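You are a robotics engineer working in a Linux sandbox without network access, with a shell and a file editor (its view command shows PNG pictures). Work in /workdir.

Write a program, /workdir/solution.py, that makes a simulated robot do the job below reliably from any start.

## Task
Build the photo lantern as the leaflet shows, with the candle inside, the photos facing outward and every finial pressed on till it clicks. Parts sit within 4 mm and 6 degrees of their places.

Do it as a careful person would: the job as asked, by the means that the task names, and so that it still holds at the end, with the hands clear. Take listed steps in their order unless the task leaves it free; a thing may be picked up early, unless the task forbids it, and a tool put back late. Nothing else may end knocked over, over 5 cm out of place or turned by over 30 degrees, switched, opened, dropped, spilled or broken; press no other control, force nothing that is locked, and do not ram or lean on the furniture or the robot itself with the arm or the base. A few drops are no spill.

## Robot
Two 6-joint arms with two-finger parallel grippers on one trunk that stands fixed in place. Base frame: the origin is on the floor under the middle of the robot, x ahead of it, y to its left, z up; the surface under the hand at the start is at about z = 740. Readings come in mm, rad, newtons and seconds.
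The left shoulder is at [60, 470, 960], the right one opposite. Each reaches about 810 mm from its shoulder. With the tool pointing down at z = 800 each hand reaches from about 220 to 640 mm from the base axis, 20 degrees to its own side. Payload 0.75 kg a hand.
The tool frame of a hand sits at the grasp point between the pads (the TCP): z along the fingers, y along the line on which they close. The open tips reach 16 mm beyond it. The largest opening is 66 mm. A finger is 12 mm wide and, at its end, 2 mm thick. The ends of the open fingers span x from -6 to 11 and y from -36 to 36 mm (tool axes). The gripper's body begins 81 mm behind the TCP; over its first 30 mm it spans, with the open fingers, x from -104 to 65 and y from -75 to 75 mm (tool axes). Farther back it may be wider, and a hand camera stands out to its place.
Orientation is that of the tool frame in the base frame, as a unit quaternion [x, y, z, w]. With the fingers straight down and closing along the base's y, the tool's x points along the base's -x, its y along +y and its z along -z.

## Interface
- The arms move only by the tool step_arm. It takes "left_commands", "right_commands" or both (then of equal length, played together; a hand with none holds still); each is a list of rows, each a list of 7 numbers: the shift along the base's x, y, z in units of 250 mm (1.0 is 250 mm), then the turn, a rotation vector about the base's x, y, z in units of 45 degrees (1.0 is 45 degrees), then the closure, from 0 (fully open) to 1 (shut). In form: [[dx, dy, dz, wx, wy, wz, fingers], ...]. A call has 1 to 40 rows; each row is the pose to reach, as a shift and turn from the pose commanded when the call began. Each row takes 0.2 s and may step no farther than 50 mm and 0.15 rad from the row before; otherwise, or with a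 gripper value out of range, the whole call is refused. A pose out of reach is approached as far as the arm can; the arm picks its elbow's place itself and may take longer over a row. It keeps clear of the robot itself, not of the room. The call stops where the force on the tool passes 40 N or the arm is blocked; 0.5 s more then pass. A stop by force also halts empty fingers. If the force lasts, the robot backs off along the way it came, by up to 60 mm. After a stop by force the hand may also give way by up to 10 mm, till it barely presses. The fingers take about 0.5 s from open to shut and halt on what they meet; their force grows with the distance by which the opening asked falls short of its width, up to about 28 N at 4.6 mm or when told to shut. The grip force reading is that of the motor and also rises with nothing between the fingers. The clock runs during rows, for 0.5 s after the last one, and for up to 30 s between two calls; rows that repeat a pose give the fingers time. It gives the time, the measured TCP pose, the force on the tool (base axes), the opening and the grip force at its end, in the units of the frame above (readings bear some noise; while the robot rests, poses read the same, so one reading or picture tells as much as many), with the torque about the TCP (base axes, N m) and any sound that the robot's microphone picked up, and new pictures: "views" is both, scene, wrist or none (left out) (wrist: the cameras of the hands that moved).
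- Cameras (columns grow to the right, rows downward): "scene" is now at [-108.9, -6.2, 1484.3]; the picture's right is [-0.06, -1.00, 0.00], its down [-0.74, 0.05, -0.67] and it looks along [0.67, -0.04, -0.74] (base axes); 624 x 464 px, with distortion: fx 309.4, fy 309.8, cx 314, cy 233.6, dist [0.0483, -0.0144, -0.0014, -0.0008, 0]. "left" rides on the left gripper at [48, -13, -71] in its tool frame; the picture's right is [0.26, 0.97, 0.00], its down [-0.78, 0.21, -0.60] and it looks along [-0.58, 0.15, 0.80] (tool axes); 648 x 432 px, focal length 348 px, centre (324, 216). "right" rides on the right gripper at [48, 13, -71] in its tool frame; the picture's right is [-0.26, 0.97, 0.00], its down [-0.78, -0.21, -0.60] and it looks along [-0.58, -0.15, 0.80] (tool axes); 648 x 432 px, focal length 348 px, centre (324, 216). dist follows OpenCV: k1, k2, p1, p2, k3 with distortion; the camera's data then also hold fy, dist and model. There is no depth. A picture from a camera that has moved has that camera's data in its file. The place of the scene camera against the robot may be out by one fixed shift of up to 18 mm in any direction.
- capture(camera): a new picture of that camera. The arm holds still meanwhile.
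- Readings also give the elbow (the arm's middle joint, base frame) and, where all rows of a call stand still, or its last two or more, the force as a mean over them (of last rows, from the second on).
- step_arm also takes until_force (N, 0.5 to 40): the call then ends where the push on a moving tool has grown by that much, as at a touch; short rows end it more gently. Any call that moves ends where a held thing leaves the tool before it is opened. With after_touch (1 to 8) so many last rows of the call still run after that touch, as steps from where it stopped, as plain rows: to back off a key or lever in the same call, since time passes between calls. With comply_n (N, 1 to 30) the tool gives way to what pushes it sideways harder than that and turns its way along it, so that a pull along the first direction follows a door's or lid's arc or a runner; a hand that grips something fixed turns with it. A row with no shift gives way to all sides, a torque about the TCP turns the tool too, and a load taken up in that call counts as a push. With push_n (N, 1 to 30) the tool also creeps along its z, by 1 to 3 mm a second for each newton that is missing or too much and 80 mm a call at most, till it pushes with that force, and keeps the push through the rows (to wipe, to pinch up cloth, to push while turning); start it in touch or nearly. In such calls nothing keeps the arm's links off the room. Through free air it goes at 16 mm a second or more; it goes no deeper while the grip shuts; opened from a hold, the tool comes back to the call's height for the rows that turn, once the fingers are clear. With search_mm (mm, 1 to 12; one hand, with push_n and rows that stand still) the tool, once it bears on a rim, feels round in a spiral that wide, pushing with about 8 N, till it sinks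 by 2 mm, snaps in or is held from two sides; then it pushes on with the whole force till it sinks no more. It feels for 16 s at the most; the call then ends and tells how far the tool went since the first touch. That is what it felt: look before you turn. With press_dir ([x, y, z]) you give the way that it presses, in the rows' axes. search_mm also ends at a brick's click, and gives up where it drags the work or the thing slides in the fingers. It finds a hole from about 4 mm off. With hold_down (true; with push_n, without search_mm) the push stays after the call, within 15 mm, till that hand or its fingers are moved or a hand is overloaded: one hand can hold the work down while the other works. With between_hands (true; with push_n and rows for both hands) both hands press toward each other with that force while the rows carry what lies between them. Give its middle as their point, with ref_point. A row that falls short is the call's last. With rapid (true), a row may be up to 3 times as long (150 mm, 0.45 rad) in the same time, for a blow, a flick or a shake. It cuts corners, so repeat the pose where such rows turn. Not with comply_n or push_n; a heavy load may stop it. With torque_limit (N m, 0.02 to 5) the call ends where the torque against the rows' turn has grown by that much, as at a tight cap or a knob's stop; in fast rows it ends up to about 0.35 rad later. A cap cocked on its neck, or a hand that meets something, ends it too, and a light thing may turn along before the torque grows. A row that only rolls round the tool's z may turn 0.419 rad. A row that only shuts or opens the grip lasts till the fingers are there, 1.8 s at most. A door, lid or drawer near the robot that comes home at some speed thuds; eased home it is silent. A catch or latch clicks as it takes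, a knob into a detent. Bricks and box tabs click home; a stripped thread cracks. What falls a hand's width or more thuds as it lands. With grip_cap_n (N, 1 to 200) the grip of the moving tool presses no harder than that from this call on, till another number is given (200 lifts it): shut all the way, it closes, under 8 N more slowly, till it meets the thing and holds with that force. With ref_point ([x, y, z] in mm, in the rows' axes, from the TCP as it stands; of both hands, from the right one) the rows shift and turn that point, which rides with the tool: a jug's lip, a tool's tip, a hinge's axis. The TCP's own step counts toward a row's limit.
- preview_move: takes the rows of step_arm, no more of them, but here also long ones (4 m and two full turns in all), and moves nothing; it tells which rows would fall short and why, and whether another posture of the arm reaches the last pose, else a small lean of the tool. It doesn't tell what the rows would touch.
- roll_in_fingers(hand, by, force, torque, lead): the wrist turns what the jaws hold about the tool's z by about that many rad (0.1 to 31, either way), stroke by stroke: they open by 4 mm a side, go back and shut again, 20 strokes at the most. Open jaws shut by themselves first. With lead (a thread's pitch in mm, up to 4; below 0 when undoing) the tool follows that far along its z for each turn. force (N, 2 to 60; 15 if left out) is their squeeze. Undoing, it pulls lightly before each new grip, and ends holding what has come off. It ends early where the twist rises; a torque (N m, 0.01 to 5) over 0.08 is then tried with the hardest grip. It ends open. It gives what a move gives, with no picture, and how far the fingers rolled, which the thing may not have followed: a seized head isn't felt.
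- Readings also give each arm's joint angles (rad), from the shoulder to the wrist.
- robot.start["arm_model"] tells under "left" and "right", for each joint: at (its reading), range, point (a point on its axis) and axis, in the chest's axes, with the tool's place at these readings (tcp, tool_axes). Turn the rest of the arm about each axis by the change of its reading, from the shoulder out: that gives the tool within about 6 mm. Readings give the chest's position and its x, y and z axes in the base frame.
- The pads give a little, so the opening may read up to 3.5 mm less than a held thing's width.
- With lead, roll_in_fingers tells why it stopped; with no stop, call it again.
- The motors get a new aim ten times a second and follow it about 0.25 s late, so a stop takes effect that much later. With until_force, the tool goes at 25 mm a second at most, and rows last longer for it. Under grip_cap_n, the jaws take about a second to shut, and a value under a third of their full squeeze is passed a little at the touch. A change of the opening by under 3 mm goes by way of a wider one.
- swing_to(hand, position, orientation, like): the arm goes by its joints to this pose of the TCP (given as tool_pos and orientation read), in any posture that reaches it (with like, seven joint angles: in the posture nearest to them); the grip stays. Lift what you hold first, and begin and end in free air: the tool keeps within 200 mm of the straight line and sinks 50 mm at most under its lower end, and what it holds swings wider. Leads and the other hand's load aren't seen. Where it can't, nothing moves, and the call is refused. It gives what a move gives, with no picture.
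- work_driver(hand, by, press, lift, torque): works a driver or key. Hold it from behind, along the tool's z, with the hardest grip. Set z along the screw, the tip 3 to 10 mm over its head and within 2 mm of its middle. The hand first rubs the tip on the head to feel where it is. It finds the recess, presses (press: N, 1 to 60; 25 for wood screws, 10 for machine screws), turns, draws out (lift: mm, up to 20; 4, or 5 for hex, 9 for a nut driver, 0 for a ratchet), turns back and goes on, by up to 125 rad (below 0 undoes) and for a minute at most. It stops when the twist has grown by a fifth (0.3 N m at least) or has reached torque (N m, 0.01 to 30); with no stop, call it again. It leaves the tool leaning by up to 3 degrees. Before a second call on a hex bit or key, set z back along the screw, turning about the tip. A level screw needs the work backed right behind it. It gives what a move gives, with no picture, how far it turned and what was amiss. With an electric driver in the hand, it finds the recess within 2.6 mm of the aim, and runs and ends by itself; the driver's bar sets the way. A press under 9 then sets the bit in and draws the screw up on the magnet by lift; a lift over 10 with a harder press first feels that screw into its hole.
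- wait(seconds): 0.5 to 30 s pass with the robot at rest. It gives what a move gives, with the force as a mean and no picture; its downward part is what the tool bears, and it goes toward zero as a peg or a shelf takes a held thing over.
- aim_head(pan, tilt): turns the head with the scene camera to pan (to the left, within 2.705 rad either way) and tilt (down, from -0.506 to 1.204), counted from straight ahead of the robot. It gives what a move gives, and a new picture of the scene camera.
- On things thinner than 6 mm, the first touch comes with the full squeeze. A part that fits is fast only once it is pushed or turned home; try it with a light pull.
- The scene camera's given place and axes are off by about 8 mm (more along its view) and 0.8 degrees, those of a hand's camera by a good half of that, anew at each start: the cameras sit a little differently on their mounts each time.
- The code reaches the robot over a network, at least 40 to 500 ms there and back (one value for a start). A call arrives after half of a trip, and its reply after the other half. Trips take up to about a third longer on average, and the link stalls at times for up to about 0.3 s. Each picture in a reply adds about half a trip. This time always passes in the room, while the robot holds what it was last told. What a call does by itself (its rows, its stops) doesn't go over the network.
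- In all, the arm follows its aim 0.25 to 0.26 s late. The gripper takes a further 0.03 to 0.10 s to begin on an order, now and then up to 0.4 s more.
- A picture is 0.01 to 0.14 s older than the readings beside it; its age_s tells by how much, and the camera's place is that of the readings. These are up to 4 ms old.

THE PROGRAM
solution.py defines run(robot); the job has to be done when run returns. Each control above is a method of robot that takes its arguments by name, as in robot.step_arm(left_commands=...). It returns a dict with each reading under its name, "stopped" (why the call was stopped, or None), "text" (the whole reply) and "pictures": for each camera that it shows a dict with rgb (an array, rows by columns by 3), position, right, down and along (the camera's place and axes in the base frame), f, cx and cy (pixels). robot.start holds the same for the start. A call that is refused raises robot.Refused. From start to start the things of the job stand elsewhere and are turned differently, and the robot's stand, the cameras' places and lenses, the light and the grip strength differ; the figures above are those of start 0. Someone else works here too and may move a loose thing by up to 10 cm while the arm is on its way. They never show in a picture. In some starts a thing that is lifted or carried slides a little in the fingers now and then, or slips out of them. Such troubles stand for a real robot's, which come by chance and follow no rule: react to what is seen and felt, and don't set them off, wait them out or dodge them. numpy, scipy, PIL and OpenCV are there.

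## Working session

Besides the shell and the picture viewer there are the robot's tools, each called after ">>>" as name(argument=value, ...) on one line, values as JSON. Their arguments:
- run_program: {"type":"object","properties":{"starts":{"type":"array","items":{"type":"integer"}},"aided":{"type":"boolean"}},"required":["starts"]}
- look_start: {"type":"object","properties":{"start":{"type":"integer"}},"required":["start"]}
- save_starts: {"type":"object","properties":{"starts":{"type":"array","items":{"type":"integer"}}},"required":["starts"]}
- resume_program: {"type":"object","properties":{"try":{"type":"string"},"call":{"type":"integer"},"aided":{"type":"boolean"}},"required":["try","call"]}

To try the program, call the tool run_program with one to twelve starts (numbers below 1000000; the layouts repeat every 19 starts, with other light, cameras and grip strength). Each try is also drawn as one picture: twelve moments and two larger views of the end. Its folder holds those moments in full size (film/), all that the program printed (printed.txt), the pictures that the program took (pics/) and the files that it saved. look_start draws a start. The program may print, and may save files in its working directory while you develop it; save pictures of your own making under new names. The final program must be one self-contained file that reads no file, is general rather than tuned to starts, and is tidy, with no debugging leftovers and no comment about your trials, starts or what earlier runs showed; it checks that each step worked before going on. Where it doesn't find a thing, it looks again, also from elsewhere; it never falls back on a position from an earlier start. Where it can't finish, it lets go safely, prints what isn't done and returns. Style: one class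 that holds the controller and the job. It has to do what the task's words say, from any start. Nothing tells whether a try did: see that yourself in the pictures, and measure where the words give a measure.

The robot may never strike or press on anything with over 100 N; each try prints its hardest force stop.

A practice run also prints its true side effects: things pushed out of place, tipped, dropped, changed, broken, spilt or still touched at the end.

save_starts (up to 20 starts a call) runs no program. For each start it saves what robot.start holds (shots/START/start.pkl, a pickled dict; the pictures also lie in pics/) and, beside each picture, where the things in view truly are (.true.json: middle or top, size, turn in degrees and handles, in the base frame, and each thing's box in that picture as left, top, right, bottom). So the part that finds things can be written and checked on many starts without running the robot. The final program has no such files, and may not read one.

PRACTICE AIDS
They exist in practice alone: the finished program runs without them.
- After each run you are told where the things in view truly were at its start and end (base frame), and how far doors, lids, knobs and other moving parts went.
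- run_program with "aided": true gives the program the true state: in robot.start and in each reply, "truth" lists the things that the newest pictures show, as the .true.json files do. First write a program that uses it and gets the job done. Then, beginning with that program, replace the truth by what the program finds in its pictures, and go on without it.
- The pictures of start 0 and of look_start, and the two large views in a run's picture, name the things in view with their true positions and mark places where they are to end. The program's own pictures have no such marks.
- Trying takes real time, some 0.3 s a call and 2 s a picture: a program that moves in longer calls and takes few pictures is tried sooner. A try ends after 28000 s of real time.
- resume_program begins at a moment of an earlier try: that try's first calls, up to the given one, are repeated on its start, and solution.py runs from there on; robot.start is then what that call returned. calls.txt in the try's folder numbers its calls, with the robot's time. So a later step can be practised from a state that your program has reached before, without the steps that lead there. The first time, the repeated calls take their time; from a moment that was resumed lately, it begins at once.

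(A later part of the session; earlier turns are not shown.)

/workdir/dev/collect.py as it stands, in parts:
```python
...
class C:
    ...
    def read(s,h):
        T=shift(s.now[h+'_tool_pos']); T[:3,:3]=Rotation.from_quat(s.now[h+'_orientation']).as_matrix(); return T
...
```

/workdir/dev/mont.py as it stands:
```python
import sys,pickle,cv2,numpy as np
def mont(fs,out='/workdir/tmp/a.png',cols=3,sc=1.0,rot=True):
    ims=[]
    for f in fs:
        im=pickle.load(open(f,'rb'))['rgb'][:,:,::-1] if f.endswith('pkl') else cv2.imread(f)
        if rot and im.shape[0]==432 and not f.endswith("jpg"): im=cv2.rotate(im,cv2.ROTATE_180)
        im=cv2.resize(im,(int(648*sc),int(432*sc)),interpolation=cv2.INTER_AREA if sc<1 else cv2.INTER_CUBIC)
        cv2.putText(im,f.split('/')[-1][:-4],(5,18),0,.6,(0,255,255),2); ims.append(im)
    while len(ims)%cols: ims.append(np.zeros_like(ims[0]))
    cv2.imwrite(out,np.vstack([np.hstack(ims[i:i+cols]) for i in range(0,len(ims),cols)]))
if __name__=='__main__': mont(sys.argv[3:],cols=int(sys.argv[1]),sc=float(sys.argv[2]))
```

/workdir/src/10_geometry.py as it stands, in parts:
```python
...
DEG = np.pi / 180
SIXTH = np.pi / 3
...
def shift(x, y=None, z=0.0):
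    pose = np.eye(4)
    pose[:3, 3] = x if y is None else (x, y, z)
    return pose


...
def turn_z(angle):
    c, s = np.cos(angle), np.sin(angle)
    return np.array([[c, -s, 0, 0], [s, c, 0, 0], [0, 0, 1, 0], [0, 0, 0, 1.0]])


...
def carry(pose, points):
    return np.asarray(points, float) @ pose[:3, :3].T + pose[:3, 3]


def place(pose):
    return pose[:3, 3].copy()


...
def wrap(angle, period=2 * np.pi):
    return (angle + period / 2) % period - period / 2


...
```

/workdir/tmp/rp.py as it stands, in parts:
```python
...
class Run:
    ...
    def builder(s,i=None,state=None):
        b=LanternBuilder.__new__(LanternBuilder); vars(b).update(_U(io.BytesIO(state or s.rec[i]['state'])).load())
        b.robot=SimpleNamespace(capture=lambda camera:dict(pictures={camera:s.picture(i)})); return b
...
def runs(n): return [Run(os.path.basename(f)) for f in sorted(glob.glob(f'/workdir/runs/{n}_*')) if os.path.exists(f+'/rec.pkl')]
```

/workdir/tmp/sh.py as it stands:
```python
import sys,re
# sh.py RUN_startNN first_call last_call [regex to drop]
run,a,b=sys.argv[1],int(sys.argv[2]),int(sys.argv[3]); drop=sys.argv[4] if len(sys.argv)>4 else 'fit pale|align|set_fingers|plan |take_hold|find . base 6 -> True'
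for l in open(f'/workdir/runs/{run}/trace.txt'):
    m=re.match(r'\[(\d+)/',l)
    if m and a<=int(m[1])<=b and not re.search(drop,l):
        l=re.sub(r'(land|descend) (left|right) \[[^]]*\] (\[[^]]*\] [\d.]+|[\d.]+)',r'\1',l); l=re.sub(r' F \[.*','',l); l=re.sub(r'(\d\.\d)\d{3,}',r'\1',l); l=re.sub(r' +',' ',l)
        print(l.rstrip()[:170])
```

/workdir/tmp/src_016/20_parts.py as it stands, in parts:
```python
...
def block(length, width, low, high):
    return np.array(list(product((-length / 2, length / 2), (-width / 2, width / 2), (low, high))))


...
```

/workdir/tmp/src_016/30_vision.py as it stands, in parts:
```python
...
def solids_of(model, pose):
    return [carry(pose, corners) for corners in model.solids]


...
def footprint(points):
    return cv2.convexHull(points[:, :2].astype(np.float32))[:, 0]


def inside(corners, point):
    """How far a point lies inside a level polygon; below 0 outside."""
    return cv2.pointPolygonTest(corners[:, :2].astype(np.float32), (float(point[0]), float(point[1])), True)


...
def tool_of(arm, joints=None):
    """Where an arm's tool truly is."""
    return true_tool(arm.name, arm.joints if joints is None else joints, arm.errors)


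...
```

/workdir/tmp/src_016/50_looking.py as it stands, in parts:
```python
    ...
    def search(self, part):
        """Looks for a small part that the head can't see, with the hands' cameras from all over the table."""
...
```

```bash
cd /workdir && cat > tmp/tz.py <<'E'
exec(open('/workdir/tmp/rp.py').read())
R=Run(sys.argv[1]); a,b=int(sys.argv[2]),int(sys.argv[3]); last=None; base=None
for i,r in enumerate(R.rec):
    t=r['o'].get('truth')
    if not t: continue
    for e in t:
        if e['name']=='lantern base': base=e
    if base is None or not a<=i<=b or r['name']!='capture': continue
    c=np.array(base['centre']); s=''
    for key,ab in(('base','B'),('pillar','P'),('candle','C'),('lantern top','T'),('slide','S'),('finial','F')):
        es=[e for e in t if key in e['name'] and 'rack' not in e['name'] and np.hypot(*(np.array(e['centre'])-c)[:2])<100]
        es.sort(key=lambda e:np.arctan2(*(np.array(e['centre'])-c)[1::-1]))
        if es: s+=' '+ab+' '+' '.join('%d/%d'%(e['foot_top_z'][0],e['tilt']) for e in es)
        if es and ab in 'BT': s+=' y%d (%d,%d)'%(es[0]['yaw'],*es[0]['centre'][:2])
    if s!=last: print(i+1,r['pic'],r['k']['camera'][0],[x for x in r['stack'] if x not in('attempt','_attempt','build','run','<module>','snap')][-1],s)
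    last=s
E
python3 tmp/tz.py 016_start34 545 930 | cut -c1-200
```

```text
546 111 l watch  B 740/0 y-114 (366,13) P 745/0 745/0 745/0 745/0 745/0 745/0 C 758/0 T 863/0 y-54 (367,14) S 757/1 757/0 757/0 757/0 757/0 767/0
557 112 r inspect  B 740/0 y-114 (366,13) P 745/0 745/0 745/0 745/0 745/0 745/0 C 758/0 T 863/0 y-54 (366,14) S 757/0 757/0 757/1 757/0 757/0 757/0
588 117 l inspect  B 740/0 y-114 (366,13) P 745/0 745/0 745/0 745/0 745/0 745/0 C 758/0 T 863/0 y-54 (367,14) S 757/1 757/0 757/0 757/0 757/0 757/1
609 119 l inspect  B 740/0 y-114 (366,13) P 745/0 745/0 745/0 745/0 745/0 745/0 C 758/0 T 863/0 y-54 (366,14) S 757/1 757/0 757/0 757/0 757/0 757/0
621 122 l bring  B 740/0 y-114 (366,13) P 745/0 745/0 745/0 745/0 745/0 745/0 C 758/0 T 863/0 y-54 (366,14) S 757/1 757/0 757/0 757/0 757/0 757/0 F 900/0
623 123 l sink_in  B 740/0 y-114 (366,13) P 745/0 745/0 745/0 745/0 745/0 745/0 C 758/0 T 863/0 y-54 (366,14) S 757/1 757/0 757/0 757/0 757/0 757/0 F 887/0
640 124 l inspect  B 740/0 y-114 (366,13) P 745/0 745/0 745/0 745/0 745/0 745/0 C 758/0 T 863/0 y-54 (366,13) S 757/0 757/0 757/0 757/0 757/1 757/1 F 870/0
661 126 l inspect  B 740/0 y-114 (366,13) P 745/0 745/0 745/0 745/0 745/0 745/0 C 758/0 T 863/0 y-54 (366,14) S 757/0 757/0 757/0 757/1 757/1 757/1 F 870/0
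671 129 s survey  B 740/0 y-114 (366,13) P 745/0 745/0 745/0 T 863/0 y-54 (366,14) S 757/0 757/0 757/0 757/1 757/1 757/1 F 870/0
685 132 r bring  B 740/0 y-114 (366,13) P 745/0 745/0 745/0 T 863/0 y-54 (366,14) S 757/0 757/0 757/0 757/1 757/1 757/1 F 870/0 898/1
687 133 r sink_in  B 740/0 y-114 (366,13) P 745/0 745/0 745/0 T 863/0 y-54 (366,14) S 757/0 757/0 757/0 757/1 757/1 757/1 F 870/0 885/1
701 134 r inspect  B 740/0 y-114 (366,13) P 745/0 745/0 745/0 745/0 T 863/0 y-54 (365,13) S 757/0 757/0 757/0 757/0 757/1 757/1 F 870/0
721 136 r inspect  B 740/0 y-114 (366,13) P 745/0 745/0 745/0 T 863/0 y-54 (365,13) S 757/1 757/0 757/0 757/0 757/0 757/1 F 869/0 869/0
724 137 r locate  B 740/0 y-114 (366,13) P 745/0 745/0 745/0 745/0 C 758/0 T 863/0 y-54 (365,13) S 757/1 757/0 757/0 757/0 757/0 757/1 F 869/0
727 138 r take_hold  B 740/0 y-114 (366,13) P 745/0 745/0 745/0 745/0 T 863/0 y-54 (365,13) S 757/1 757/0 757/0 757/0 757/0 757/1 F 869/0
733 139 r bring  B 740/0 y-114 (366,13) P 745/0 745/0 745/0 745/0 745/0 T 863/0 y-54 (365,13) S 757/1 757/0 757/0 757/0 757/0 757/1 F 869/0
735 140 r sink_in  B 740/0 y-114 (366,13) P 745/0 745/0 745/0 745/0 745/0 T 863/0 y-54 (365,13) S 757/1 757/0 757/0 757/0 757/0 757/1 F 886/0 869/0
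749 141 r inspect  B 740/0 y-114 (366,13) P 745/0 745/0 745/0 745/0 745/0 T 863/0 y-54 (365,13) S 757/0 757/0 757/0 757/0 757/0 757/0 F 871/0 870/0
769 143 r inspect  B 740/0 y-114 (366,13) P 745/0 745/0 745/0 745/0 T 863/0 y-54 (366,13) S 757/0 757/1 757/0 757/1 757/0 757/0 F 869/0 869/1
775 145 r take_hold  B 740/0 y-114 (366,13) P 745/0 745/0 745/0 T 863/0 y-54 (366,13) S 757/0 757/1 757/0 757/1 757/0 757/0 F 869/0 869/1 871/0
783 147 r sink_in  B 740/0 y-114 (366,13) P 745/0 745/0 745/0 T 863/0 y-54 (366,13) S 757/0 757/1 757/0 757/1 757/0 757/0 F 886/0 869/0 869/1 871/0
797 148 r inspect  B 740/0 y-114 (366,13) P 745/0 746/1 745/0 T 863/0 y-54 (366,13) S 757/1 757/1 757/0 757/0 757/0 757/0 F 870/1 871/0 870/0 871/0
817 150 r inspect  B 740/0 y-114 (366,13) P 745/0 745/0 745/0 T 863/0 y-54 (366,13) S 757/0 757/0 757/0 757/0 757/0 757/0 F 869/0 871/0 869/1 871/0
836 153 l turn_lantern  B 740/0 y-36 (362,11) P 745/0 745/0 745/0 T 863/0 y24 (362,12) S 757/1 757/0 757/1 757/0 757/0 757/0 F 871/0 871/0 871/0 871/0
845 156 r locate  B 740/0 y-36 (362,11) P 745/0 745/0 745/0 745/0 T 863/0 y24 (362,12) S 757/1 757/0 757/1 757/0 757/0 757/0 F 871/0 871/0 871/0
849 157 r take_hold  B 740/0 y-36 (362,11) P 745/0 745/0 745/0 T 863/0 y24 (362,12) S 757/1 757/0 757/1 757/0 757/0 757/0 F 871/0 871/0 871/0 871/0
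857 158 r bring  B 740/0 y-36 (362,11) P 745/0 745/0 745/0 T 863/0 y24 (362,12) S 757/1 757/0 757/1 757/0 757/0 757/0 F 871/0 871/0 871/0 871/0 899/0
859 159 r sink_in  B 740/0 y-36 (362,11) P 745/0 745/0 745/0 T 863/0 y24 (362,12) S 757/1 757/0 757/1 757/0 757/0 757/0 F 871/0 871/0 871/0 871/0 885/1
873 160 r inspect  B 740/0 y-36 (362,11) P 745/0 745/0 745/0 T 863/0 y24 (362,11) S 757/0 757/0 757/0 757/0 757/0 757/1 F 871/0 871/0 871/0 871/0 870/0
893 162 r inspect  B 740/0 y-36 (362,11) P 745/0 745/0 745/0 T 863/0 y24 (362,11) S 757/0 757/0 757/0 757/0 757/0 757/0 F 871/0 871/0 871/0 871/0 870/0
907 164 l turn_lantern  B 740/0 y-114 (364,14) P 745/2 745/2 745/2 T 864/0 y-57 (364,14) S 761/2 761/2 761/3 761/3 761/3 762/2 F 871/9 872/8 871/8 871/9 868/22
```

```bash
cd /workdir && python3 tmp/sh.py 016_start34 572 609 'fit pale|align|plan |take_hold|find . base 6 -> True|travel' | cut -c1-150; grep -h '!!' runs/016_*/trace.txt | sed 's/.*!! //' | cut -c1-100 | sed 's/[0-9]\+/N/g' | sort | uniq -c
```

```text
[572/115] glide left [292.2 6.2 905.9] 14 -> [-1.2 -0.6 -0.2 0.2 -0.1 -0.1]
[573/116] find . top 6 -> True
[574/116] land -> [0.9 1.8 4.3] miss [0.9 1.8 1.8]
[575/116] land -> [ 0.7 -0.6 3.6] miss [ 0.7 -0.6 1.1]
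[576/116] descend -> [ 0.2 -0.6 -6.6] q3 1.55
[576/116] feel_for left [ 5.1 0.2 19.7] [292.7 4.7 877.5] . . 5 5 -> True
[577/116] !! step_arm None {'heard': 'snap'}
[577/116] glide left [291.8 5.5 887.7] 3 [0. 0. 0.] -> [-0.1 0.3 -1.9 0.1 -0. 0.1]
[578/116] press 4.0 [-0.4 0.6 -1.8 0.1 0.1 -0. ]
[579/116] press 8.0 [-0.1 -0.1 -1.8 -0.1 -0.1 0.1]
[580/116] press 12.0 [-0. -0.1 -1.6 -0.2 -0. 0.1]
[581/116] press 16.0 [ 0.6 -0.5 -1.4 -0.3 -0.2 0.1]
[582/116] press 20.0 [ 0.8 -0.7 -1.3 -0.5 -0.2 0.2]
[583/116] press 24.0 [ 1.2 -1.1 -1. -0.6 -0.2 0.2]
[584/116] press 28.0 [ 1.4 -1.3 -0.9 -0.6 -0.2 0.2]
[584/116] push_home left [292.7 4.7 869. ] 28 -> False -0.6
[584/116] let_go left
[586/116] set_fingers left 27 -> 26.3
[587/116] glide left [289.6 4.9 930.3] 14 -> [ 0.9 -0.3 3.6 -0.4 -0.5 -0. ]
[588/117] find . top 6 -> True
[588/117] fit gold share 0.77 n 55 [-1. -0.2 0.4 0.1 0.1 -0. ] at [292. 4.3 869.6]
[588/117] inspect left finial 3 -> True [-1. -0.2 0.4 0.1 0.1 -0. ] 0.3
[588/117] pick finial 3 . 0
[589/117] set_fingers left 30 -> 29.8
[591/118] fit gold share 0.71 n 51 [ 1.2 -2. -0.6 0. -0. -0. ] at [292.2 4.5 869.9]
[591/118] find . finial 3 10 -> True
[592/118] glide left [292. 5.9 891.1] 14 -> [ 0.7 1.6 -2.3 0.3 0.1 0.2]
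[595/118] set_fingers left 0 -> 17.0
[596/118] glide left [292.2 6.8 891. ] 10 [0. 0. 0.] -> [ 0. 0.1 -0.2 0. -0. 0. ]
[597/118] glide left [292.2 6.7 888.8] 3 [0. 0. 0.] -> [-0.1 0.8 -2.1 0.3 0.2 -0.1]
[598/118] press 4.0 [-0.2 0.7 -1.9 0.2 0.1 0.1]
[599/118] press 8.0 [-0.2 0.5 -2. 0.3 0.2 -0.1]
[600/118] press 12.0 [ 0.4 -0.1 -1.9 -0. -0. -0. ]
[601/118] press 16.0 [ 0.6 -1.3 -1.5 -0.2 -0.1 0.2]
[602/118] press 20.0 [ 0.8 -2.4 1.1 -0.8 -0.4 0.1]
[603/118] press 24.0 [ 1.3 -3.1 1.3 -0.9 -0.4 0.1]
[604/118] press 28.0 [ 1.6 -3.9 1.2 -1. -0.5 0.2]
[605/118] press 32.0 [ 2.2 -4.8 1.2 -1.3 -0.6 0.3]
[605/118] push_home left [293. 4.5 869.2] 32 -> False -2.7
[605/118] let_go left
[607/118] set_fingers left 27 -> 27.3
[608/118] glide left [288.2 10.9 928.2] 14 -> [ 0.5 -1.2 1.6 -0.2 -0. -0.1]
[609/119] find . top 6 -> True
[609/119] fit gold share 0.65 n 45 [-0.6 -0.5 0.6 -0. -0.2 -0.1] at [292.4 4.6 869.7]
[609/119] inspect left finial 3 -> True [-0.6 -0.5 0.6 -0. -0.2 -0.1] 0.5
[609/119] STEP set_finial clock 1444.5 real 1252
[609/119] set_finial
[609/119] locate left finial 5
     73 step_arm None {'heard': 'pop'}
      8 step_arm None {'heard': 'pop, pop'}
     71 step_arm None {'heard': 'snap'}
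      1 step_arm None {'heard': 'snap, pop'}
     10 step_arm None {'heard': 'snap, snap'}
      2 step_arm None {'heard': 'thud'}
      1 step_arm stopped in row N (left hand): the held thing left the tool; the commanded pose is now the m
      2 step_arm stopped in row N (right hand): the held thing left the tool; the commanded pose is now the 
```

```bash
cd /workdir && python3 tmp/sh.py 016_start34 893 908 'zzz' | cut -c1-150; python3 dev/mont.py 2 1 runs/016_start34/v16{2,3,4,5}.jpg
```

```text
[893/162] fit pale share 1.00 n 31 [-0.6 0.5 -1. 0. 0. 0.1] at [370.5 10.6 863.5]
[893/162] fit pale share 1.00 n 29 [-0.7 0.5 -1. 0. 0.1 0.1] at [370.5 10.6 863.5]
[893/162] find . top 6 -> True
[893/162] fit gold share 0.76 n 53 [ 0.3 -0.1 0.4 0.1 0. 0.1] at [304.5 58.8 870. ]
[893/162] inspect right finial 4 -> True [ 0.3 -0.1 0.4 0.1 0. 0.1] 0.4
[893/162] STEP <lambda> clock 1965.9 real 1918
[893/162] turn_lantern 0.0
[893/162] take_hold top .
[894/162] travel right [ 300. -470. 1080.] -> [-0. -0.9 -0.5 0.1 -0.1 -0.1]
[895/162] set_fingers left 56 -> 55.4
[896/162] travel left [372.4 9.2 930.5] -> [-0.7 1.2 0. -0.1 -0.1 -0.1]
[897/163] fit pale share 0.87 n 39 [-0.4 -0.1 -0.7 0.1 -0. -0. ] at [370. 10.6 863.8]
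[897/163] fit pale share 0.65 n 30 [-3.1 2. -0.7 0. 0. -0. ] at [367.3 12.6 863.8]
[897/163] fit pale share 0.87 n 39 [-0.4 -0.1 -0.7 0.1 -0. -0. ] at [370. 10.6 863.8]
[897/163] fit pale share 0.84 n 38 [-0.4 -0.1 -0.7 0.1 -0. -0. ] at [370. 10.6 863.8]
[897/163] find . top 10 -> True
[898/163] glide left [372. 9.1 889.8] 14 -> [ 0.4 0.8 -2.5 0.3 0.1 0. ]
[899/163] align left [372. 9.1 889.8] 1.8 0.0 2 -> [-0.2 -0.8 -0. -0.1 0.1 0.2]
[901/163] set_fingers left 0 -> 37.4
[902/163] !! step_arm None {'heard': 'pop'}
[903/163] glide left [370.8 10.4 889.8] 16 [0. 0. 0.] -> [-1.4 -0.7 -3.2 0.1 -0.1 -1.1]
[905/163] set_fingers left 56 -> 56.6
[906/163] glide left [370.6 11.4 939.5] 14 -> [ 0.1 0.4 0.6 -0.1 -0.2 0. ]
[907/164] fit pale share 0.70 n 21 [ 0.4 -0.2 -1. 0. -0. -2.6] at [372.2 13.2 863.5]
[907/164] fit pale share 0.17 n 14 [ 7.4 5.1 -0.8 0. -0. -0.7] at [379.2 18.5 863.7]
[907/164] fit pale share 0.70 n 21 [ 0.4 -0.2 -1. 0. -0. -2.6] at [372.2 13.2 863.5]
[907/164] fit pale share 0.51 n 25 [ 0.4 -0.2 -1. 0.1 -0.1 -2.6] at [372.2 13.2 863.5]
[907/164] find . top 12 -> False
[907/164] fit pale share 0.70 n 21 [ 0.4 -0.2 -1. 0. -0. -2.6] at [372.2 13.2 863.5]
[907/164] fit pale share 0.12 n 10 [ 8.2 5.8 0.3 0. -0. -1. ] at [379.9 19.1 864.8]
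[907/164] fit pale share 0.09 n 9 [14.3 15.6 -0.2 0. 0. -5.2] at [386. 29. 864.3]
[907/164] fit pale share 0.51 n 25 [ 0.4 -0.2 -1. 0.1 -0. -2.6] at [372.2 13.2 863.5]
[907/164] find . top 30 -> False
[907/164] TROUBLE RuntimeError('the lantern is not where it was turned to') ['<lambda>', 'turn_lantern']
[907/164] STEP recover clock 1999.9 real 2020
```

View /workdir/tmp/a.png

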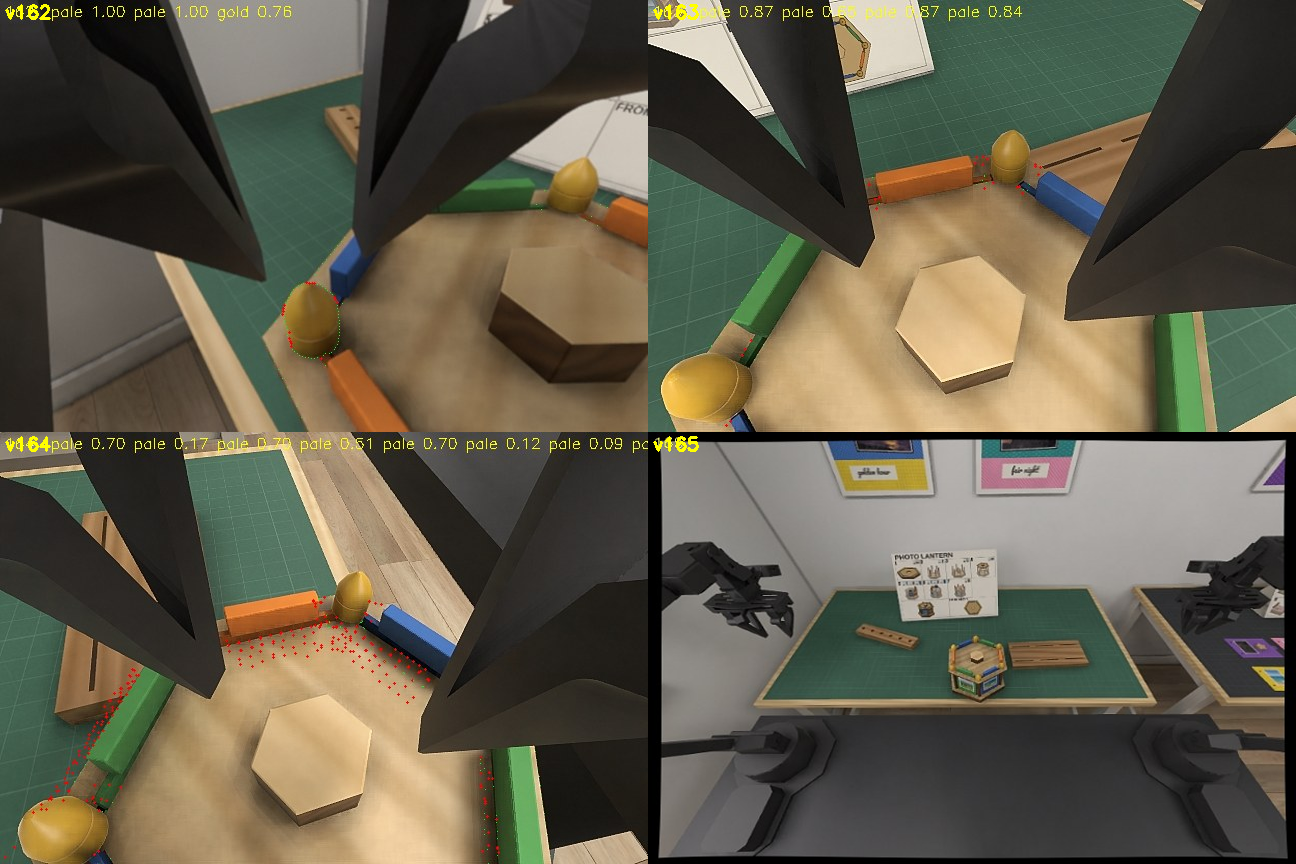

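```bash
cd /workdir && cat > tmp/sn.py <<'E'
import re,glob,sys
for f in sorted(glob.glob(f'runs/{sys.argv[1]}_*/trace.txt')):
    L=open(f).read().split('\n'); out=''
    for k,l in enumerate(L):
        if 'STEP set_finial' in l: out+='\n   '
        if 'turn_lantern' in l and out and 'TROUBLE' not in l: out+=' TURN'
        if out and re.search(r'\] pick finial',l): out+=' pick' if l.endswith('35') else ' repick' if l.endswith(' 0') else ' aside'
        if "'heard'" in l:
            s=re.search(r"'heard': '([^']*)'",l)[1]
            n=next(x for x in L[k+1:] if '!!' not in x); w=n.split()
            what=w[1]+(w[2][:-2] if w[1]=='press' else '')
            if w[1]=='set_fingers': what='open' if w[3]!='0' else 'shut'
            if w[1]=='glide': what='glide'+re.search(r'\] (\d+)',n.split('glide')[1])[1]
            out+=' %s@%s'%(s.replace(', ','+'),what)
    if out: print(f[5:16],out)
E
python3 tmp/sn.py 016
```

```text
016_start34 
    pick snap@glide3 repick
    pick snap@press4 repick pop@press24 pop@open snap@open
    aside
    pick snap@press4 pop@open snap@open repick pop@open snap@open
    pick snap@press4 pop+pop@press20 pop@open snap@glide14 repick snap@glide3 pop@press20 snap@press32
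    pick snap@glide3 pop@press24 pop@open snap@glide14 repick pop@press4 snap@press20 pop@open snap@open
    TURN pop@shut pop@glide16
    pick snap@glide3 pop@open snap@open repick TURN pop@glide16 TURN TURN TURN TURN TURN
016_start38 
    pick snap@press20 repick pop@open snap@glide14
    pick snap@press4 pop@press20 pop@open snap@glide14 repick
    pick snap@glide3 pop@press20 snap@open repick pop@press24 pop@open snap+snap@glide14
    pick snap@press8 repick pop+pop@open snap@glide14
    pick snap@press4 pop@press20 pop@press24 pop@open snap+snap@open repick pop@press12 pop@open snap+snap@open
    TURN pop@shut pop@glide16 snap@open
    pick snap@glide3 pop@press28 snap@glide14 repick pop@press24 TURN pop@glide16
016_start40 
    pick snap@glide3 repick
    pick snap@press8 pop@open repick snap@glide3 pop@press28 snap@glide14
    pick snap@press4 pop@press16 repick pop@open snap@glide14
    pick snap@press4 pop@press16 pop@open snap@open repick
    pick snap@press4 pop@press20 pop@press28 pop@open snap+snap@open repick snap@glide3 pop+pop@press20 snap@press28 pop@press32 pop@open snap@open
    pick snap@press4 pop@press12 snap@open repick pop@press12 snap@press20 pop@open TURN
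016_start43  thud@open
016_start49 
    pick snap@glide3 repick
    pick snap@press4 pop@open snap@glide14 repick pop@open snap@glide14
    pick snap@press4 pop@open snap@open repick
    pick snap@glide3 pop@press20 snap@press24 pop@open pop+pop@open snap+snap@glide14 repick snap@glide3 pop@press32 pop@open snap+pop@open snap@glide14
    pick snap@descend pop@press28 pop@open snap@glide14 repick pop@press24 pop@open snap+snap@open
    pick pop@press20 pop@press24 snap@glide14 repick snap@glide3 pop@press28 pop@open snap@open TURN pop@glide16
016_start51  thud@glide14
016_start52 
    pick snap@glide3 pop@open snap@glide14 repick pop@open snap@glide14
    pick snap@press4 pop@open snap@glide14 repick pop+pop@open snap+snap@glide14
    pick pop+pop@press16 snap+snap@glide14 repick snap@glide3 pop@press16 pop@press20 pop@open
    pick snap@press4 pop@open repick snap@glide3 pop@open snap@open
    TURN pop@glide16 pick snap@glide3 pop@open snap@glide14 repick pop@open snap@glide14
   
    pick snap@glide3 pop@press8 pop@open snap+snap@glide14 repick pop+pop@open snap+snap@glide14 TURN pop+pop@glide16 TURN
```

```bash
cd /workdir && cat > tmp/tw.py <<'E'
exec(open('/workdir/tmp/rp.py').read())
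for R in runs(sys.argv[1]):
    things={}; out=[]
    for i,r in enumerate(R.rec):
        t=r['o'].get('truth')
        if not t or r['name']!='capture': continue
        for e in t: things[e['name']]=e
        if 'turn_lantern' in r['stack'] and 'take_hold' not in r['stack']:
            B,T=things['lantern base'],things['lantern top']; c=np.array(B['centre'])
            near=lambda k:[e for e in t if k in e['name'] and 'rack' not in e['name'] and np.hypot(*(np.array(e['centre'])-c)[:2])<100]
            d=[]
            for n,e in things.items():
                if 'rack' in n or 'stand' in n:
                    P=shift(e['centre'])@turn_z(e['yaw']*DEG); d.append(round(-inside(footprint(carry(P,block(*e['size'][:2],0,1))),c)))
            out.append('tw%.0f P%d S%s d%d'%(wrap((T['yaw']-B['yaw'])*DEG,SIXTH)/DEG,max([e['tilt'] for e in near('pillar')]+[0]),max([int(e['foot_top_z'][0]) for e in near('slide')]+[0]),min(d)))
    if out: print(R.name[-2:],' | '.join(out))
E
python3 tmp/tw.py 016; python3 tmp/tw.py 015
```

```text
Traceback (most recent call last):
  File "/workdir/tmp/tw.py", line 15, in <module>
    out.append('tw%.0f P%d S%s d%d'%(wrap((T['yaw']-B['yaw'])*DEG,SIXTH)/DEG,max([e['tilt'] for e in near('pillar')]+[0]),max([int(e['foot_top_z'][0]) for e in near('slide')]+[0]),min(d)))
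                                                                                                                                                                                    ~~~^^^
ValueError: min() iterable argument is empty
Traceback (most recent call last):
  File "/workdir/tmp/tw.py", line 15, in <module>
    out.append('tw%.0f P%d S%s d%d'%(wrap((T['yaw']-B['yaw'])*DEG,SIXTH)/DEG,max([e['tilt'] for e in near('pillar')]+[0]),max([int(e['foot_top_z'][0]) for e in near('slide')]+[0]),min(d)))
                                                                                                                                                                                    ~~~^^^
ValueError: min() iterable argument is empty
```

```bash
cd /workdir && python3 - <<'E'
exec(open('/workdir/tmp/rp.py').read())
R=Run('016_start34')
print(sorted({e['name'] for r in R.rec for e in r['o'].get('truth') or []}))
E
cat > tmp/tw.py <<'E'
exec(open('/workdir/tmp/rp.py').read())
for R in runs(sys.argv[1]):
    things={}; out=[]
    for i,r in enumerate(R.rec):
        t=r['o'].get('truth')
        if not t or r['name']!='capture': continue
        for e in t: things[e['name']]=e
        if 'turn_lantern' in r['stack'] and 'take_hold' not in r['stack']:
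            B,T=things['lantern base'],things['lantern top']; c=np.array(B['centre'])
            near=lambda k:[e for e in t if k in e['name'] and 'rack' not in e['name'] and np.hypot(*(np.array(e['centre'])-c)[:2])<100]
            b=R.builder(i); d=[round(-inside(footprint(solids_of(k.model,k.pose)[0]),place(b.base.pose))) for k in (b.pillar_rack,b.slide_rack)]
            out.append('tw%.0f P%d S%s d%d'%(wrap((T['yaw']-B['yaw'])*DEG,SIXTH)/DEG,max([e['tilt'] for e in near('pillar')]+[0]),max([int(e['foot_top_z'][0]) for e in near('slide')]+[0]),min(d)))
    if out: print(R.name[-2:],' | '.join(out))
E
python3 tmp/tw.py 016
```

```text
['battery candle', 'blue photo slide', 'gold finial', 'green photo slide', 'lantern base', 'lantern pillar', 'lantern top', 'orange photo slide']
34 tw-0 P0 S757 d131 | tw0 P0 S757 d134 | tw0 P0 S757 d133 | tw0 P1 S757 d134 | tw0 P0 S757 d134 | tw0 P0 S757 d133 | tw-3 P2 S762 d135
38 tw-0 P0 S0 d190 | tw0 P0 S757 d189 | tw-1 P0 S757 d188 | tw1 P0 S757 d188 | tw-1 P0 S757 d187 | tw-0 P0 S757 d185 | tw1 P0 S757 d195 | tw-0 P0 S757 d189 | tw-0 P0 S757 d189
40 tw0 P0 S757 d130 | tw0 P0 S757 d134 | tw0 P0 S757 d133 | tw-1 P0 S757 d135 | tw-1 P0 S757 d135 | tw0 P0 S757 d135
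42 tw0 P0 S757 d175 | tw-1 P0 S762 d175 | tw0 P0 S757 d176 | tw-0 P0 S757 d177 | tw-0 P0 S757 d175
47 tw-0 P0 S0 d168 | tw-1 P1 S760 d175
49 tw0 P0 S0 d221 | tw1 P0 S757 d221 | tw0 P0 S757 d221 | tw0 P0 S757 d218 | tw0 P0 S757 d218 | tw0 P0 S757 d219 | tw0 P0 S757 d219
52 tw-0 P0 S0 d125 | tw-1 P0 S757 d133 | tw-0 P0 S757 d134 | tw0 P0 S757 d133 | tw0 P0 S757 d134 | tw0 P0 S757 d134 | tw0 P0 S757 d133 | tw0 P0 S757 d131 | tw-1 P0 S757 d134 | tw-0 P0 S757 d132
```

```bash
cd /workdir && grep -n "TROUBLE" runs/016_start42/trace.txt | head -3 | cut -c1-170; grep -n "TROUBLE" runs/016_start47/trace.txt | head -8 | cut -c1-170; grep -n "TROUBLE" runs/016_start{38,49,52}/trace.txt | cut -c1-190
```

```text
472:[266/62] TROUBLE RuntimeError('the slide 2 is not where it was') ['set_slide', 'fetch', 'pick', 'take_hold']
940:[549/110] TROUBLE RuntimeError('the slide 5 slipped out of the fingers') ['set_slide', 'lower_slide', '_feel', 'feel_for', 'descend', 'command', 'lose']
947:[554/111] TROUBLE RuntimeError("the next part can't be brought to its place") ['set_slide', 'fetch']
489:[296/62] TROUBLE RuntimeError('the top slipped out of the fingers') ['set_top', 'travel', '_drive', 'drive', 'command', 'lose']
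687:[417/83] TROUBLE RuntimeError('the slide 3 slipped out of the fingers') ['set_slide', 'thread_slide', '_feel', 'feel_for', 'land', 'command', 'lose']
856:[524/98] TROUBLE RuntimeError("the slide 1 did not go into the top's slot") ['set_slide', 'thread_slide']
904:[538/102] TROUBLE RuntimeError('the top is not where it was') ['set_slide', 'thread_slide', 'bring']
1017:[585/111] TROUBLE RuntimeError('the top is not where it was') ['set_slide', 'thread_slide', 'bring']
1143:[641/122] TROUBLE RuntimeError('the top is not where it was') ['set_slide', 'thread_slide', 'bring']
1190:[654/126] TROUBLE RuntimeError('the top is not where it was') ['set_slide', 'thread_slide', 'bring']
runs/016_start38/trace.txt:685:[407/88] TROUBLE RuntimeError("the slide 6 did not go into the base's slot") ['set_slide', 'lower_slide']
runs/016_start38/trace.txt:1501:[875/157] TROUBLE RuntimeError('the top is not where it was') ['set_finial', 'turn_lantern', 'take_hold']
runs/016_start38/trace.txt:1636:[955/169] TROUBLE RuntimeError('the lantern is not where it was turned to') ['<lambda>', 'turn_lantern']
runs/016_start49/trace.txt:1651:[950/165] TROUBLE RuntimeError('the lantern is not where it was turned to') ['<lambda>', 'turn_lantern']
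runs/016_start52/trace.txt:5:[4/2] TROUBLE RuntimeError('not found: slide rack, slide 1, slide 2, slide 3, slide 4, slide 5, slide 6') ['get_bearings']
runs/016_start52/trace.txt:101:[59/18] TROUBLE RuntimeError('the finial 3 is not where it was') ['bring_base', 'put_aside', 'pick', 'take_hold']
runs/016_start52/trace.txt:1574:[918/164] TROUBLE RuntimeError('the finial 4 is not where it was') ['set_finial', 'locate']
runs/016_start52/trace.txt:1702:[990/175] TROUBLE RuntimeError('the lantern is not where it was turned to') ['<lambda>', 'turn_lantern']
runs/016_start52/trace.txt:1732:[1005/178] TROUBLE RuntimeError('the lantern is not where it was turned to') ['<lambda>', 'turn_lantern']
```

```bash
cd /workdir && python3 tmp/sh.py 016_start42 540 549 | cut -c1-150; echo; python3 tmp/sh.py 016_start47 405 421 | cut -c1-150;  python3 tmp/sh.py 016_start47 290 300| cut -c1-150; python3 tmp/sh.py 016_start42 264 266 zz| cut -c1-150; python3 tmp/tz.py 016_start47 300 660 | cut -c1-170 | head -20
```

```text
[540/110] land -> [ 2.5 -0.7 3.9] miss [ 2.5 -0.8 1.4]
[541/110] land -> [-1.2 0.3 2.2] miss [-1.2 0.4 -0.3]
[542/110] land -> [ 1.2 -0.1 3.5] miss [ 1.2 -0.1 1. ]
[543/110] land -> [0.9 0.2 1.1] miss [ 0.9 0.2 -1.4]
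[544/110] descend -> [2.7 0.4 1. ] q3 1.25
[545/110] land -> [-1.1 -0.9 1.4] miss [-0.9 -0.9 -1.1]
[546/110] land -> [-1. 1. 3.6] miss [-0.8 1. 1.1]
[547/110] land -> [-0.1 -1.1 1.1] miss [ 0.1 -1.1 -1.4]
[548/110] !! step_arm stopped in row 6 (right hand): the held thing left the tool; the commanded pose is now the measured one {'stopped in row 6 (righ
[549/110] TROUBLE RuntimeError('the slide 5 slipped out of the fingers') ['set_slide', 'lower_slide', '_feel', 'feel_for', 'descend', 'command', 'lose
[549/110] STEP recover clock 1479.8 real 1215

[406/80] glide right [ 432.6 -383.3 914.8] 10 [0. 0. 0.] -> [ 0.4 -0.7 2.2 -0.2 -0. -0.4]
[406/80] take_post [-61.5 -35.5 16.8]
[408/80] travel left [198.7 187.1 953.4] -> [ 0.4 0.3 -1.5 0.1 0.2 -0.1]
[408/80] thread_slide right
[410/80] travel right [ 275.2 -37.4 1026.7] -> [ 1.7 -1. -0.7 -0.2 0.1 -0.1]
[411/81] fit orange share 0.86 n 88 [-2. -3.5 -5. -1.5 0.6 0.1] at [271.9 -39. 888.2]
[411/81] see_held right . -> True
[411/81] find . top 6 -> True
[412/81] glide right [ 305.8 30.8 1018.8] 14 -> [-0.5 -0.9 0.6 0. -0.1 -0.1]
[413/82] find . top 6 -> True
[414/83] fit orange share 0.78 n 123 [-1.7 -3.5 -1.1 -2.1 1.2 -0.4] at [308.8 39.8 878.4]
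[414/83] watch top 879.5 -> [ 1.9 -0.5 122.6 -0.2 2.5 0. ]
[415/83] land -> [-0. -2.1 2.7] miss [-0. -2.1 0.2]
[416/83] !! step_arm stopped in row 6 (right hand): the held thing left the tool; the commanded pose is now the measured one {'stopped in row 6 (right
[417/83] TROUBLE RuntimeError('the slide 3 slipped out of the fingers') ['set_slide', 'thread_slide', '_feel', 'feel_for', 'land', 'command', 'lose']
[417/83] STEP recover clock 931.1 real 692
[420/83] travel left [ 300. 470. 1080.] -> [-0.4 1.4 -1.1 -0.3 0.2 0.3]
[421/83] travel right [ 300. -470. 1080.] -> [-0.4 -0.5 3.1 -0. -0.4 0.1]
[290/62] find . top 10 -> True
[291/62] glide left [400. 405.6 765.6] 14 -> [ 1. 0.1 -0.7 0.1 0. 0.2]
[294/62] glide left [399.4 405.3 801.6] 10 [0. 0. 0.] -> [ 0.7 -1.4 3.4 -0.4 -0.4 0. ]
[295/62] !! step_arm stopped in row 5 (left hand): the held thing left the tool; the commanded pose is now the measured one {'stopped in row 5 (left h
[296/62] TROUBLE RuntimeError('the top slipped out of the fingers') ['set_top', 'travel', '_drive', 'drive', 'command', 'lose']
[296/62] STEP recover clock 676.4 real 451
[298/62] travel left [ 300. 470. 1080.] -> [ 1.1 -1.2 2.1 0.1 -0.2 -0. ]
[299/63] survey -> [('base', 'pale', [376.0, 4.0]), ('top', 'pale', [398.0, 405.0]), ('candle', 'white', [376.0, 4.0]), ('leaflet', 'white', [742.0, 9
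[299/63] STEP set_top clock 680.9 real 456
[299/63] set_top
[299/63] locate left base
[264/61] set_fingers right 22 -> 22.5
[265/61] travel right [ 381.1 -347.3 919.3] -> [ 0.5 0.6 -0.5 0.1 0.3 0.1]
[266/62] fit blue share 0.37 n 37 [-0.1 -1.1 -0.3 0. -0.6 -0.6] at [ 379. -339.7 745.7]
[266/62] find . slide 2 10 -> False
[266/62] TROUBLE RuntimeError('the slide 2 is not where it was') ['set_slide', 'fetch', 'pick', 'take_hold']
[266/62] STEP recover clock 719.8 real 472
302 64 l locate  B 740/0 y-21 (377,1) P 745/0 745/0 745/0 745/0 745/0 745/0 C 758/0
315 67 l set_top  B 740/0 y-21 (377,1) P 745/0 745/0 745/0 745/0 745/0 745/0 C 758/0 T 897/0 y99 (377,1)
324 68 l inspect  B 740/0 y-21 (377,1) P 745/0 745/0 745/0 745/0 745/0 745/0 C 758/0 T 863/0 y99 (377,1)
336 70 l turn_lantern  B 740/0 y-56 (375,3) P 745/0 745/0 745/0 745/0 745/0 745/0 C 758/0 T 863/0 y64 (374,3)
353 74 r thread_slide  B 740/0 y-56 (375,3) P 745/0 745/0 745/0 745/0 745/0 745/0 C 758/0 T 863/0 y64 (374,3) S 878/5
370 76 l watch  B 740/0 y-56 (375,3) P 745/0 745/0 745/0 745/0 745/0 745/1 C 758/0 T 863/0 y63 (375,3) S 769/0
386 77 r inspect  B 740/0 y-56 (375,3) P 745/0 745/0 745/0 745/0 745/0 745/0 C 758/0 T 863/0 y64 (375,3) S 757/1
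398 79 l turn_lantern  B 740/0 y-113 (374,9) P 745/0 745/0 745/0 745/1 745/1 745/0 C 758/0 T 864/0 y6 (375,9) S 760/3
413 82 r thread_slide  B 740/0 y-113 (374,9) P 745/1 745/0 745/0 745/1 745/1 745/1 C 758/0 T 863/0 y6 (376,9) S 760/3 877/3
422 84 s survey  B 740/0 y-113 (374,9) P 745/1 745/0 745/1 745/1 745/1 C 758/0 T 863/0 y6 (376,9) S 760/3 887/90
428 86 r take_hold  B 740/0 y-113 (374,9) P 745/1 745/0 745/0 745/1 745/1 745/1 C 758/0 T 863/0 y6 (376,9) S 760/3 887/90
439 88 r thread_slide  B 740/0 y-113 (374,9) P 745/1 745/0 745/1 745/1 745/1 C 758/0 T 863/0 y6 (376,9) S 760/3 887/90 877/6
440 89 l watch  B 740/0 y-113 (374,9) P 745/1 745/0 745/0 745/1 745/1 745/1 C 758/0 T 863/0 y6 (376,9) S 760/4 887/90 878/6
461 90 r bring  B 740/0 y-113 (374,9) P 745/0 745/0 745/0 745/0 745/1 745/1 C 758/0 T 864/0 y6 (375,10) S 887/90 760/3
464 91 r thread_slide  B 740/0 y-113 (374,9) P 745/2 745/1 745/0 745/0 745/2 745/2 C 758/0 T 863/0 y5 (375,11) S 887/90 759/4 874/10
485 93 r bring  B 740/0 y-113 (374,9) P 745/2 745/0 745/0 745/1 745/2 745/1 C 758/0 T 863/0 y5 (376,9) S 887/90 759/4
487 94 r thread_slide  B 740/0 y-113 (374,9) P 745/1 745/0 745/0 745/1 745/2 745/1 C 758/0 T 863/0 y5 (376,9) S 887/90 759/4 878/5
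510 96 r bring  B 740/0 y-113 (374,9) P 745/1 745/0 745/0 745/1 745/2 745/2 C 758/0 T 863/0 y5 (376,9) S 887/90 759/4
513 97 r thread_slide  B 740/0 y-113 (374,9) P 745/1 745/0 745/0 745/1 745/2 745/2 C 758/0 T 863/0 y5 (376,9) S 887/90 759/4 878/17
514 98 l watch  B 740/0 y-113 (374,9) P 745/1 745/0 745/0 745/2 745/2 C 758/0 T 863/0 y5 (376,9) S 887/90 759/4 878/17
```

```bash
cd /workdir && python3 dev/mont.py 3 0.66 runs/016_start47/v0{82,83,84,87,88,89,90,91,98}.jpg
```

```text
(no output)
```

View /workdir/tmp/a.png

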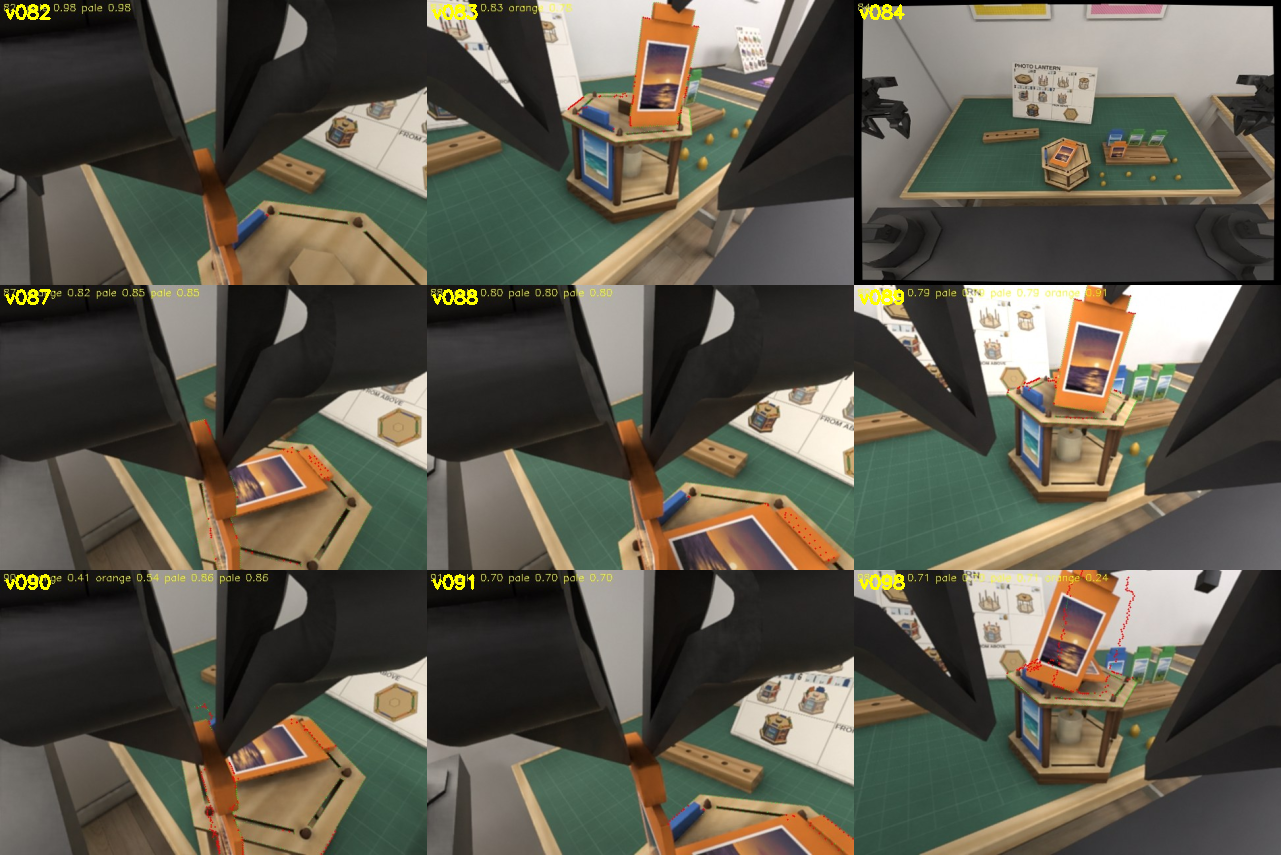

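```bash
cd /workdir && cat > tmp/sl.py <<'E'
exec(open('/workdir/tmp/rp.py').read())
# true height of the held part against the tool, picture by picture
names={'pillar':'pillar','slide':'slide','candle':'candle','top':'lantern top','finial':'finial'}
for R in runs(sys.argv[1]):
    seq=[]; cur=None
    for i in R.caps:
        b=R.builder(i); t=R.rec[i]['o'].get('truth') or []
        for arm in b.arms:
            if not arm.held: continue
            p=arm.held; key=names[p.name.split()[0]]; mid=carry(p.pose,(0,0,p.model.height/2))
            es=[e for e in t if key in e['name']]
            if not es: continue
            e=min(es,key=lambda e:np.linalg.norm(e['centre']-mid))
            if np.linalg.norm(e['centre']-mid)>40: continue
            dz=tool_of(arm)[2,3]-e['centre'][2]
            k=(p.name,tuple(place(p.origin[1]).round()))
            if k!=cur:
                nominal=carry(p.grasp,(0,0,p.model.height/2)); z0=-(tool_of(arm)[:3,:3]@nominal)[2]
                seq.append([p.name,z0,[]]); cur=k
            seq[-1][2].append((dz-seq[-1][1],e['tilt']))
    out=[]
    for n,z0,d in seq:
        d=np.array(d); d0=d[:,0]-(10 if 'candle' in n else 0)*-1*0
        if 'candle' in n: d0=d0+10
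        if np.abs(d0).max()>2.6: out.append(n+' '+' '.join('%.0f/%d'%(a,b) for a,b in zip(d0[:8],d[:8,1])))
    print(R.name[-2:],len(seq),' | '.join(out))
E
python3 tmp/sl.py 016; python3 tmp/sl.py 015
```

```text
34 19 
35 6 
36 6 
38 16 slide 2 -3/1 -4/5 -4/5 -4/0 | slide 3 -3/1 -3/5 -3/5 -4/0 | slide 6 -3/0 -4/6 -5/6 -4/1 -4/1 -4/1 -4/1 -4/1 | finial 5 -2/1 -3/0
40 15 pillar 4 -3/1 -3/0
42 14 slide 5 8/1 7/7 7/7 8/0
43 6 
47 11 slide 3 6/0 6/3 6/3 | slide 1 -0/0 -0/6 -0/6 6/8 5/10 5/10 3/17 3/5
49 15 slide 3 -3/1 -3/6 -3/6 -3/0 | slide 6 -2/1 -4/5 -4/5 -3/1
50 6 
51 6 pillar 3 -3/1 -3/1 | pillar 5 -5/1 -5/0 | pillar 6 -3/0 -3/1
52 16 candle 3/1 3/1Traceback (most recent call last):
  File "/workdir/tmp/sl.py", line 16, in <module>
    k=(p.name,tuple(place(p.origin[1]).round()))
                          ^^^^^^^^
AttributeError: 'types.SimpleNamespace' object has no attribute 'origin'
```

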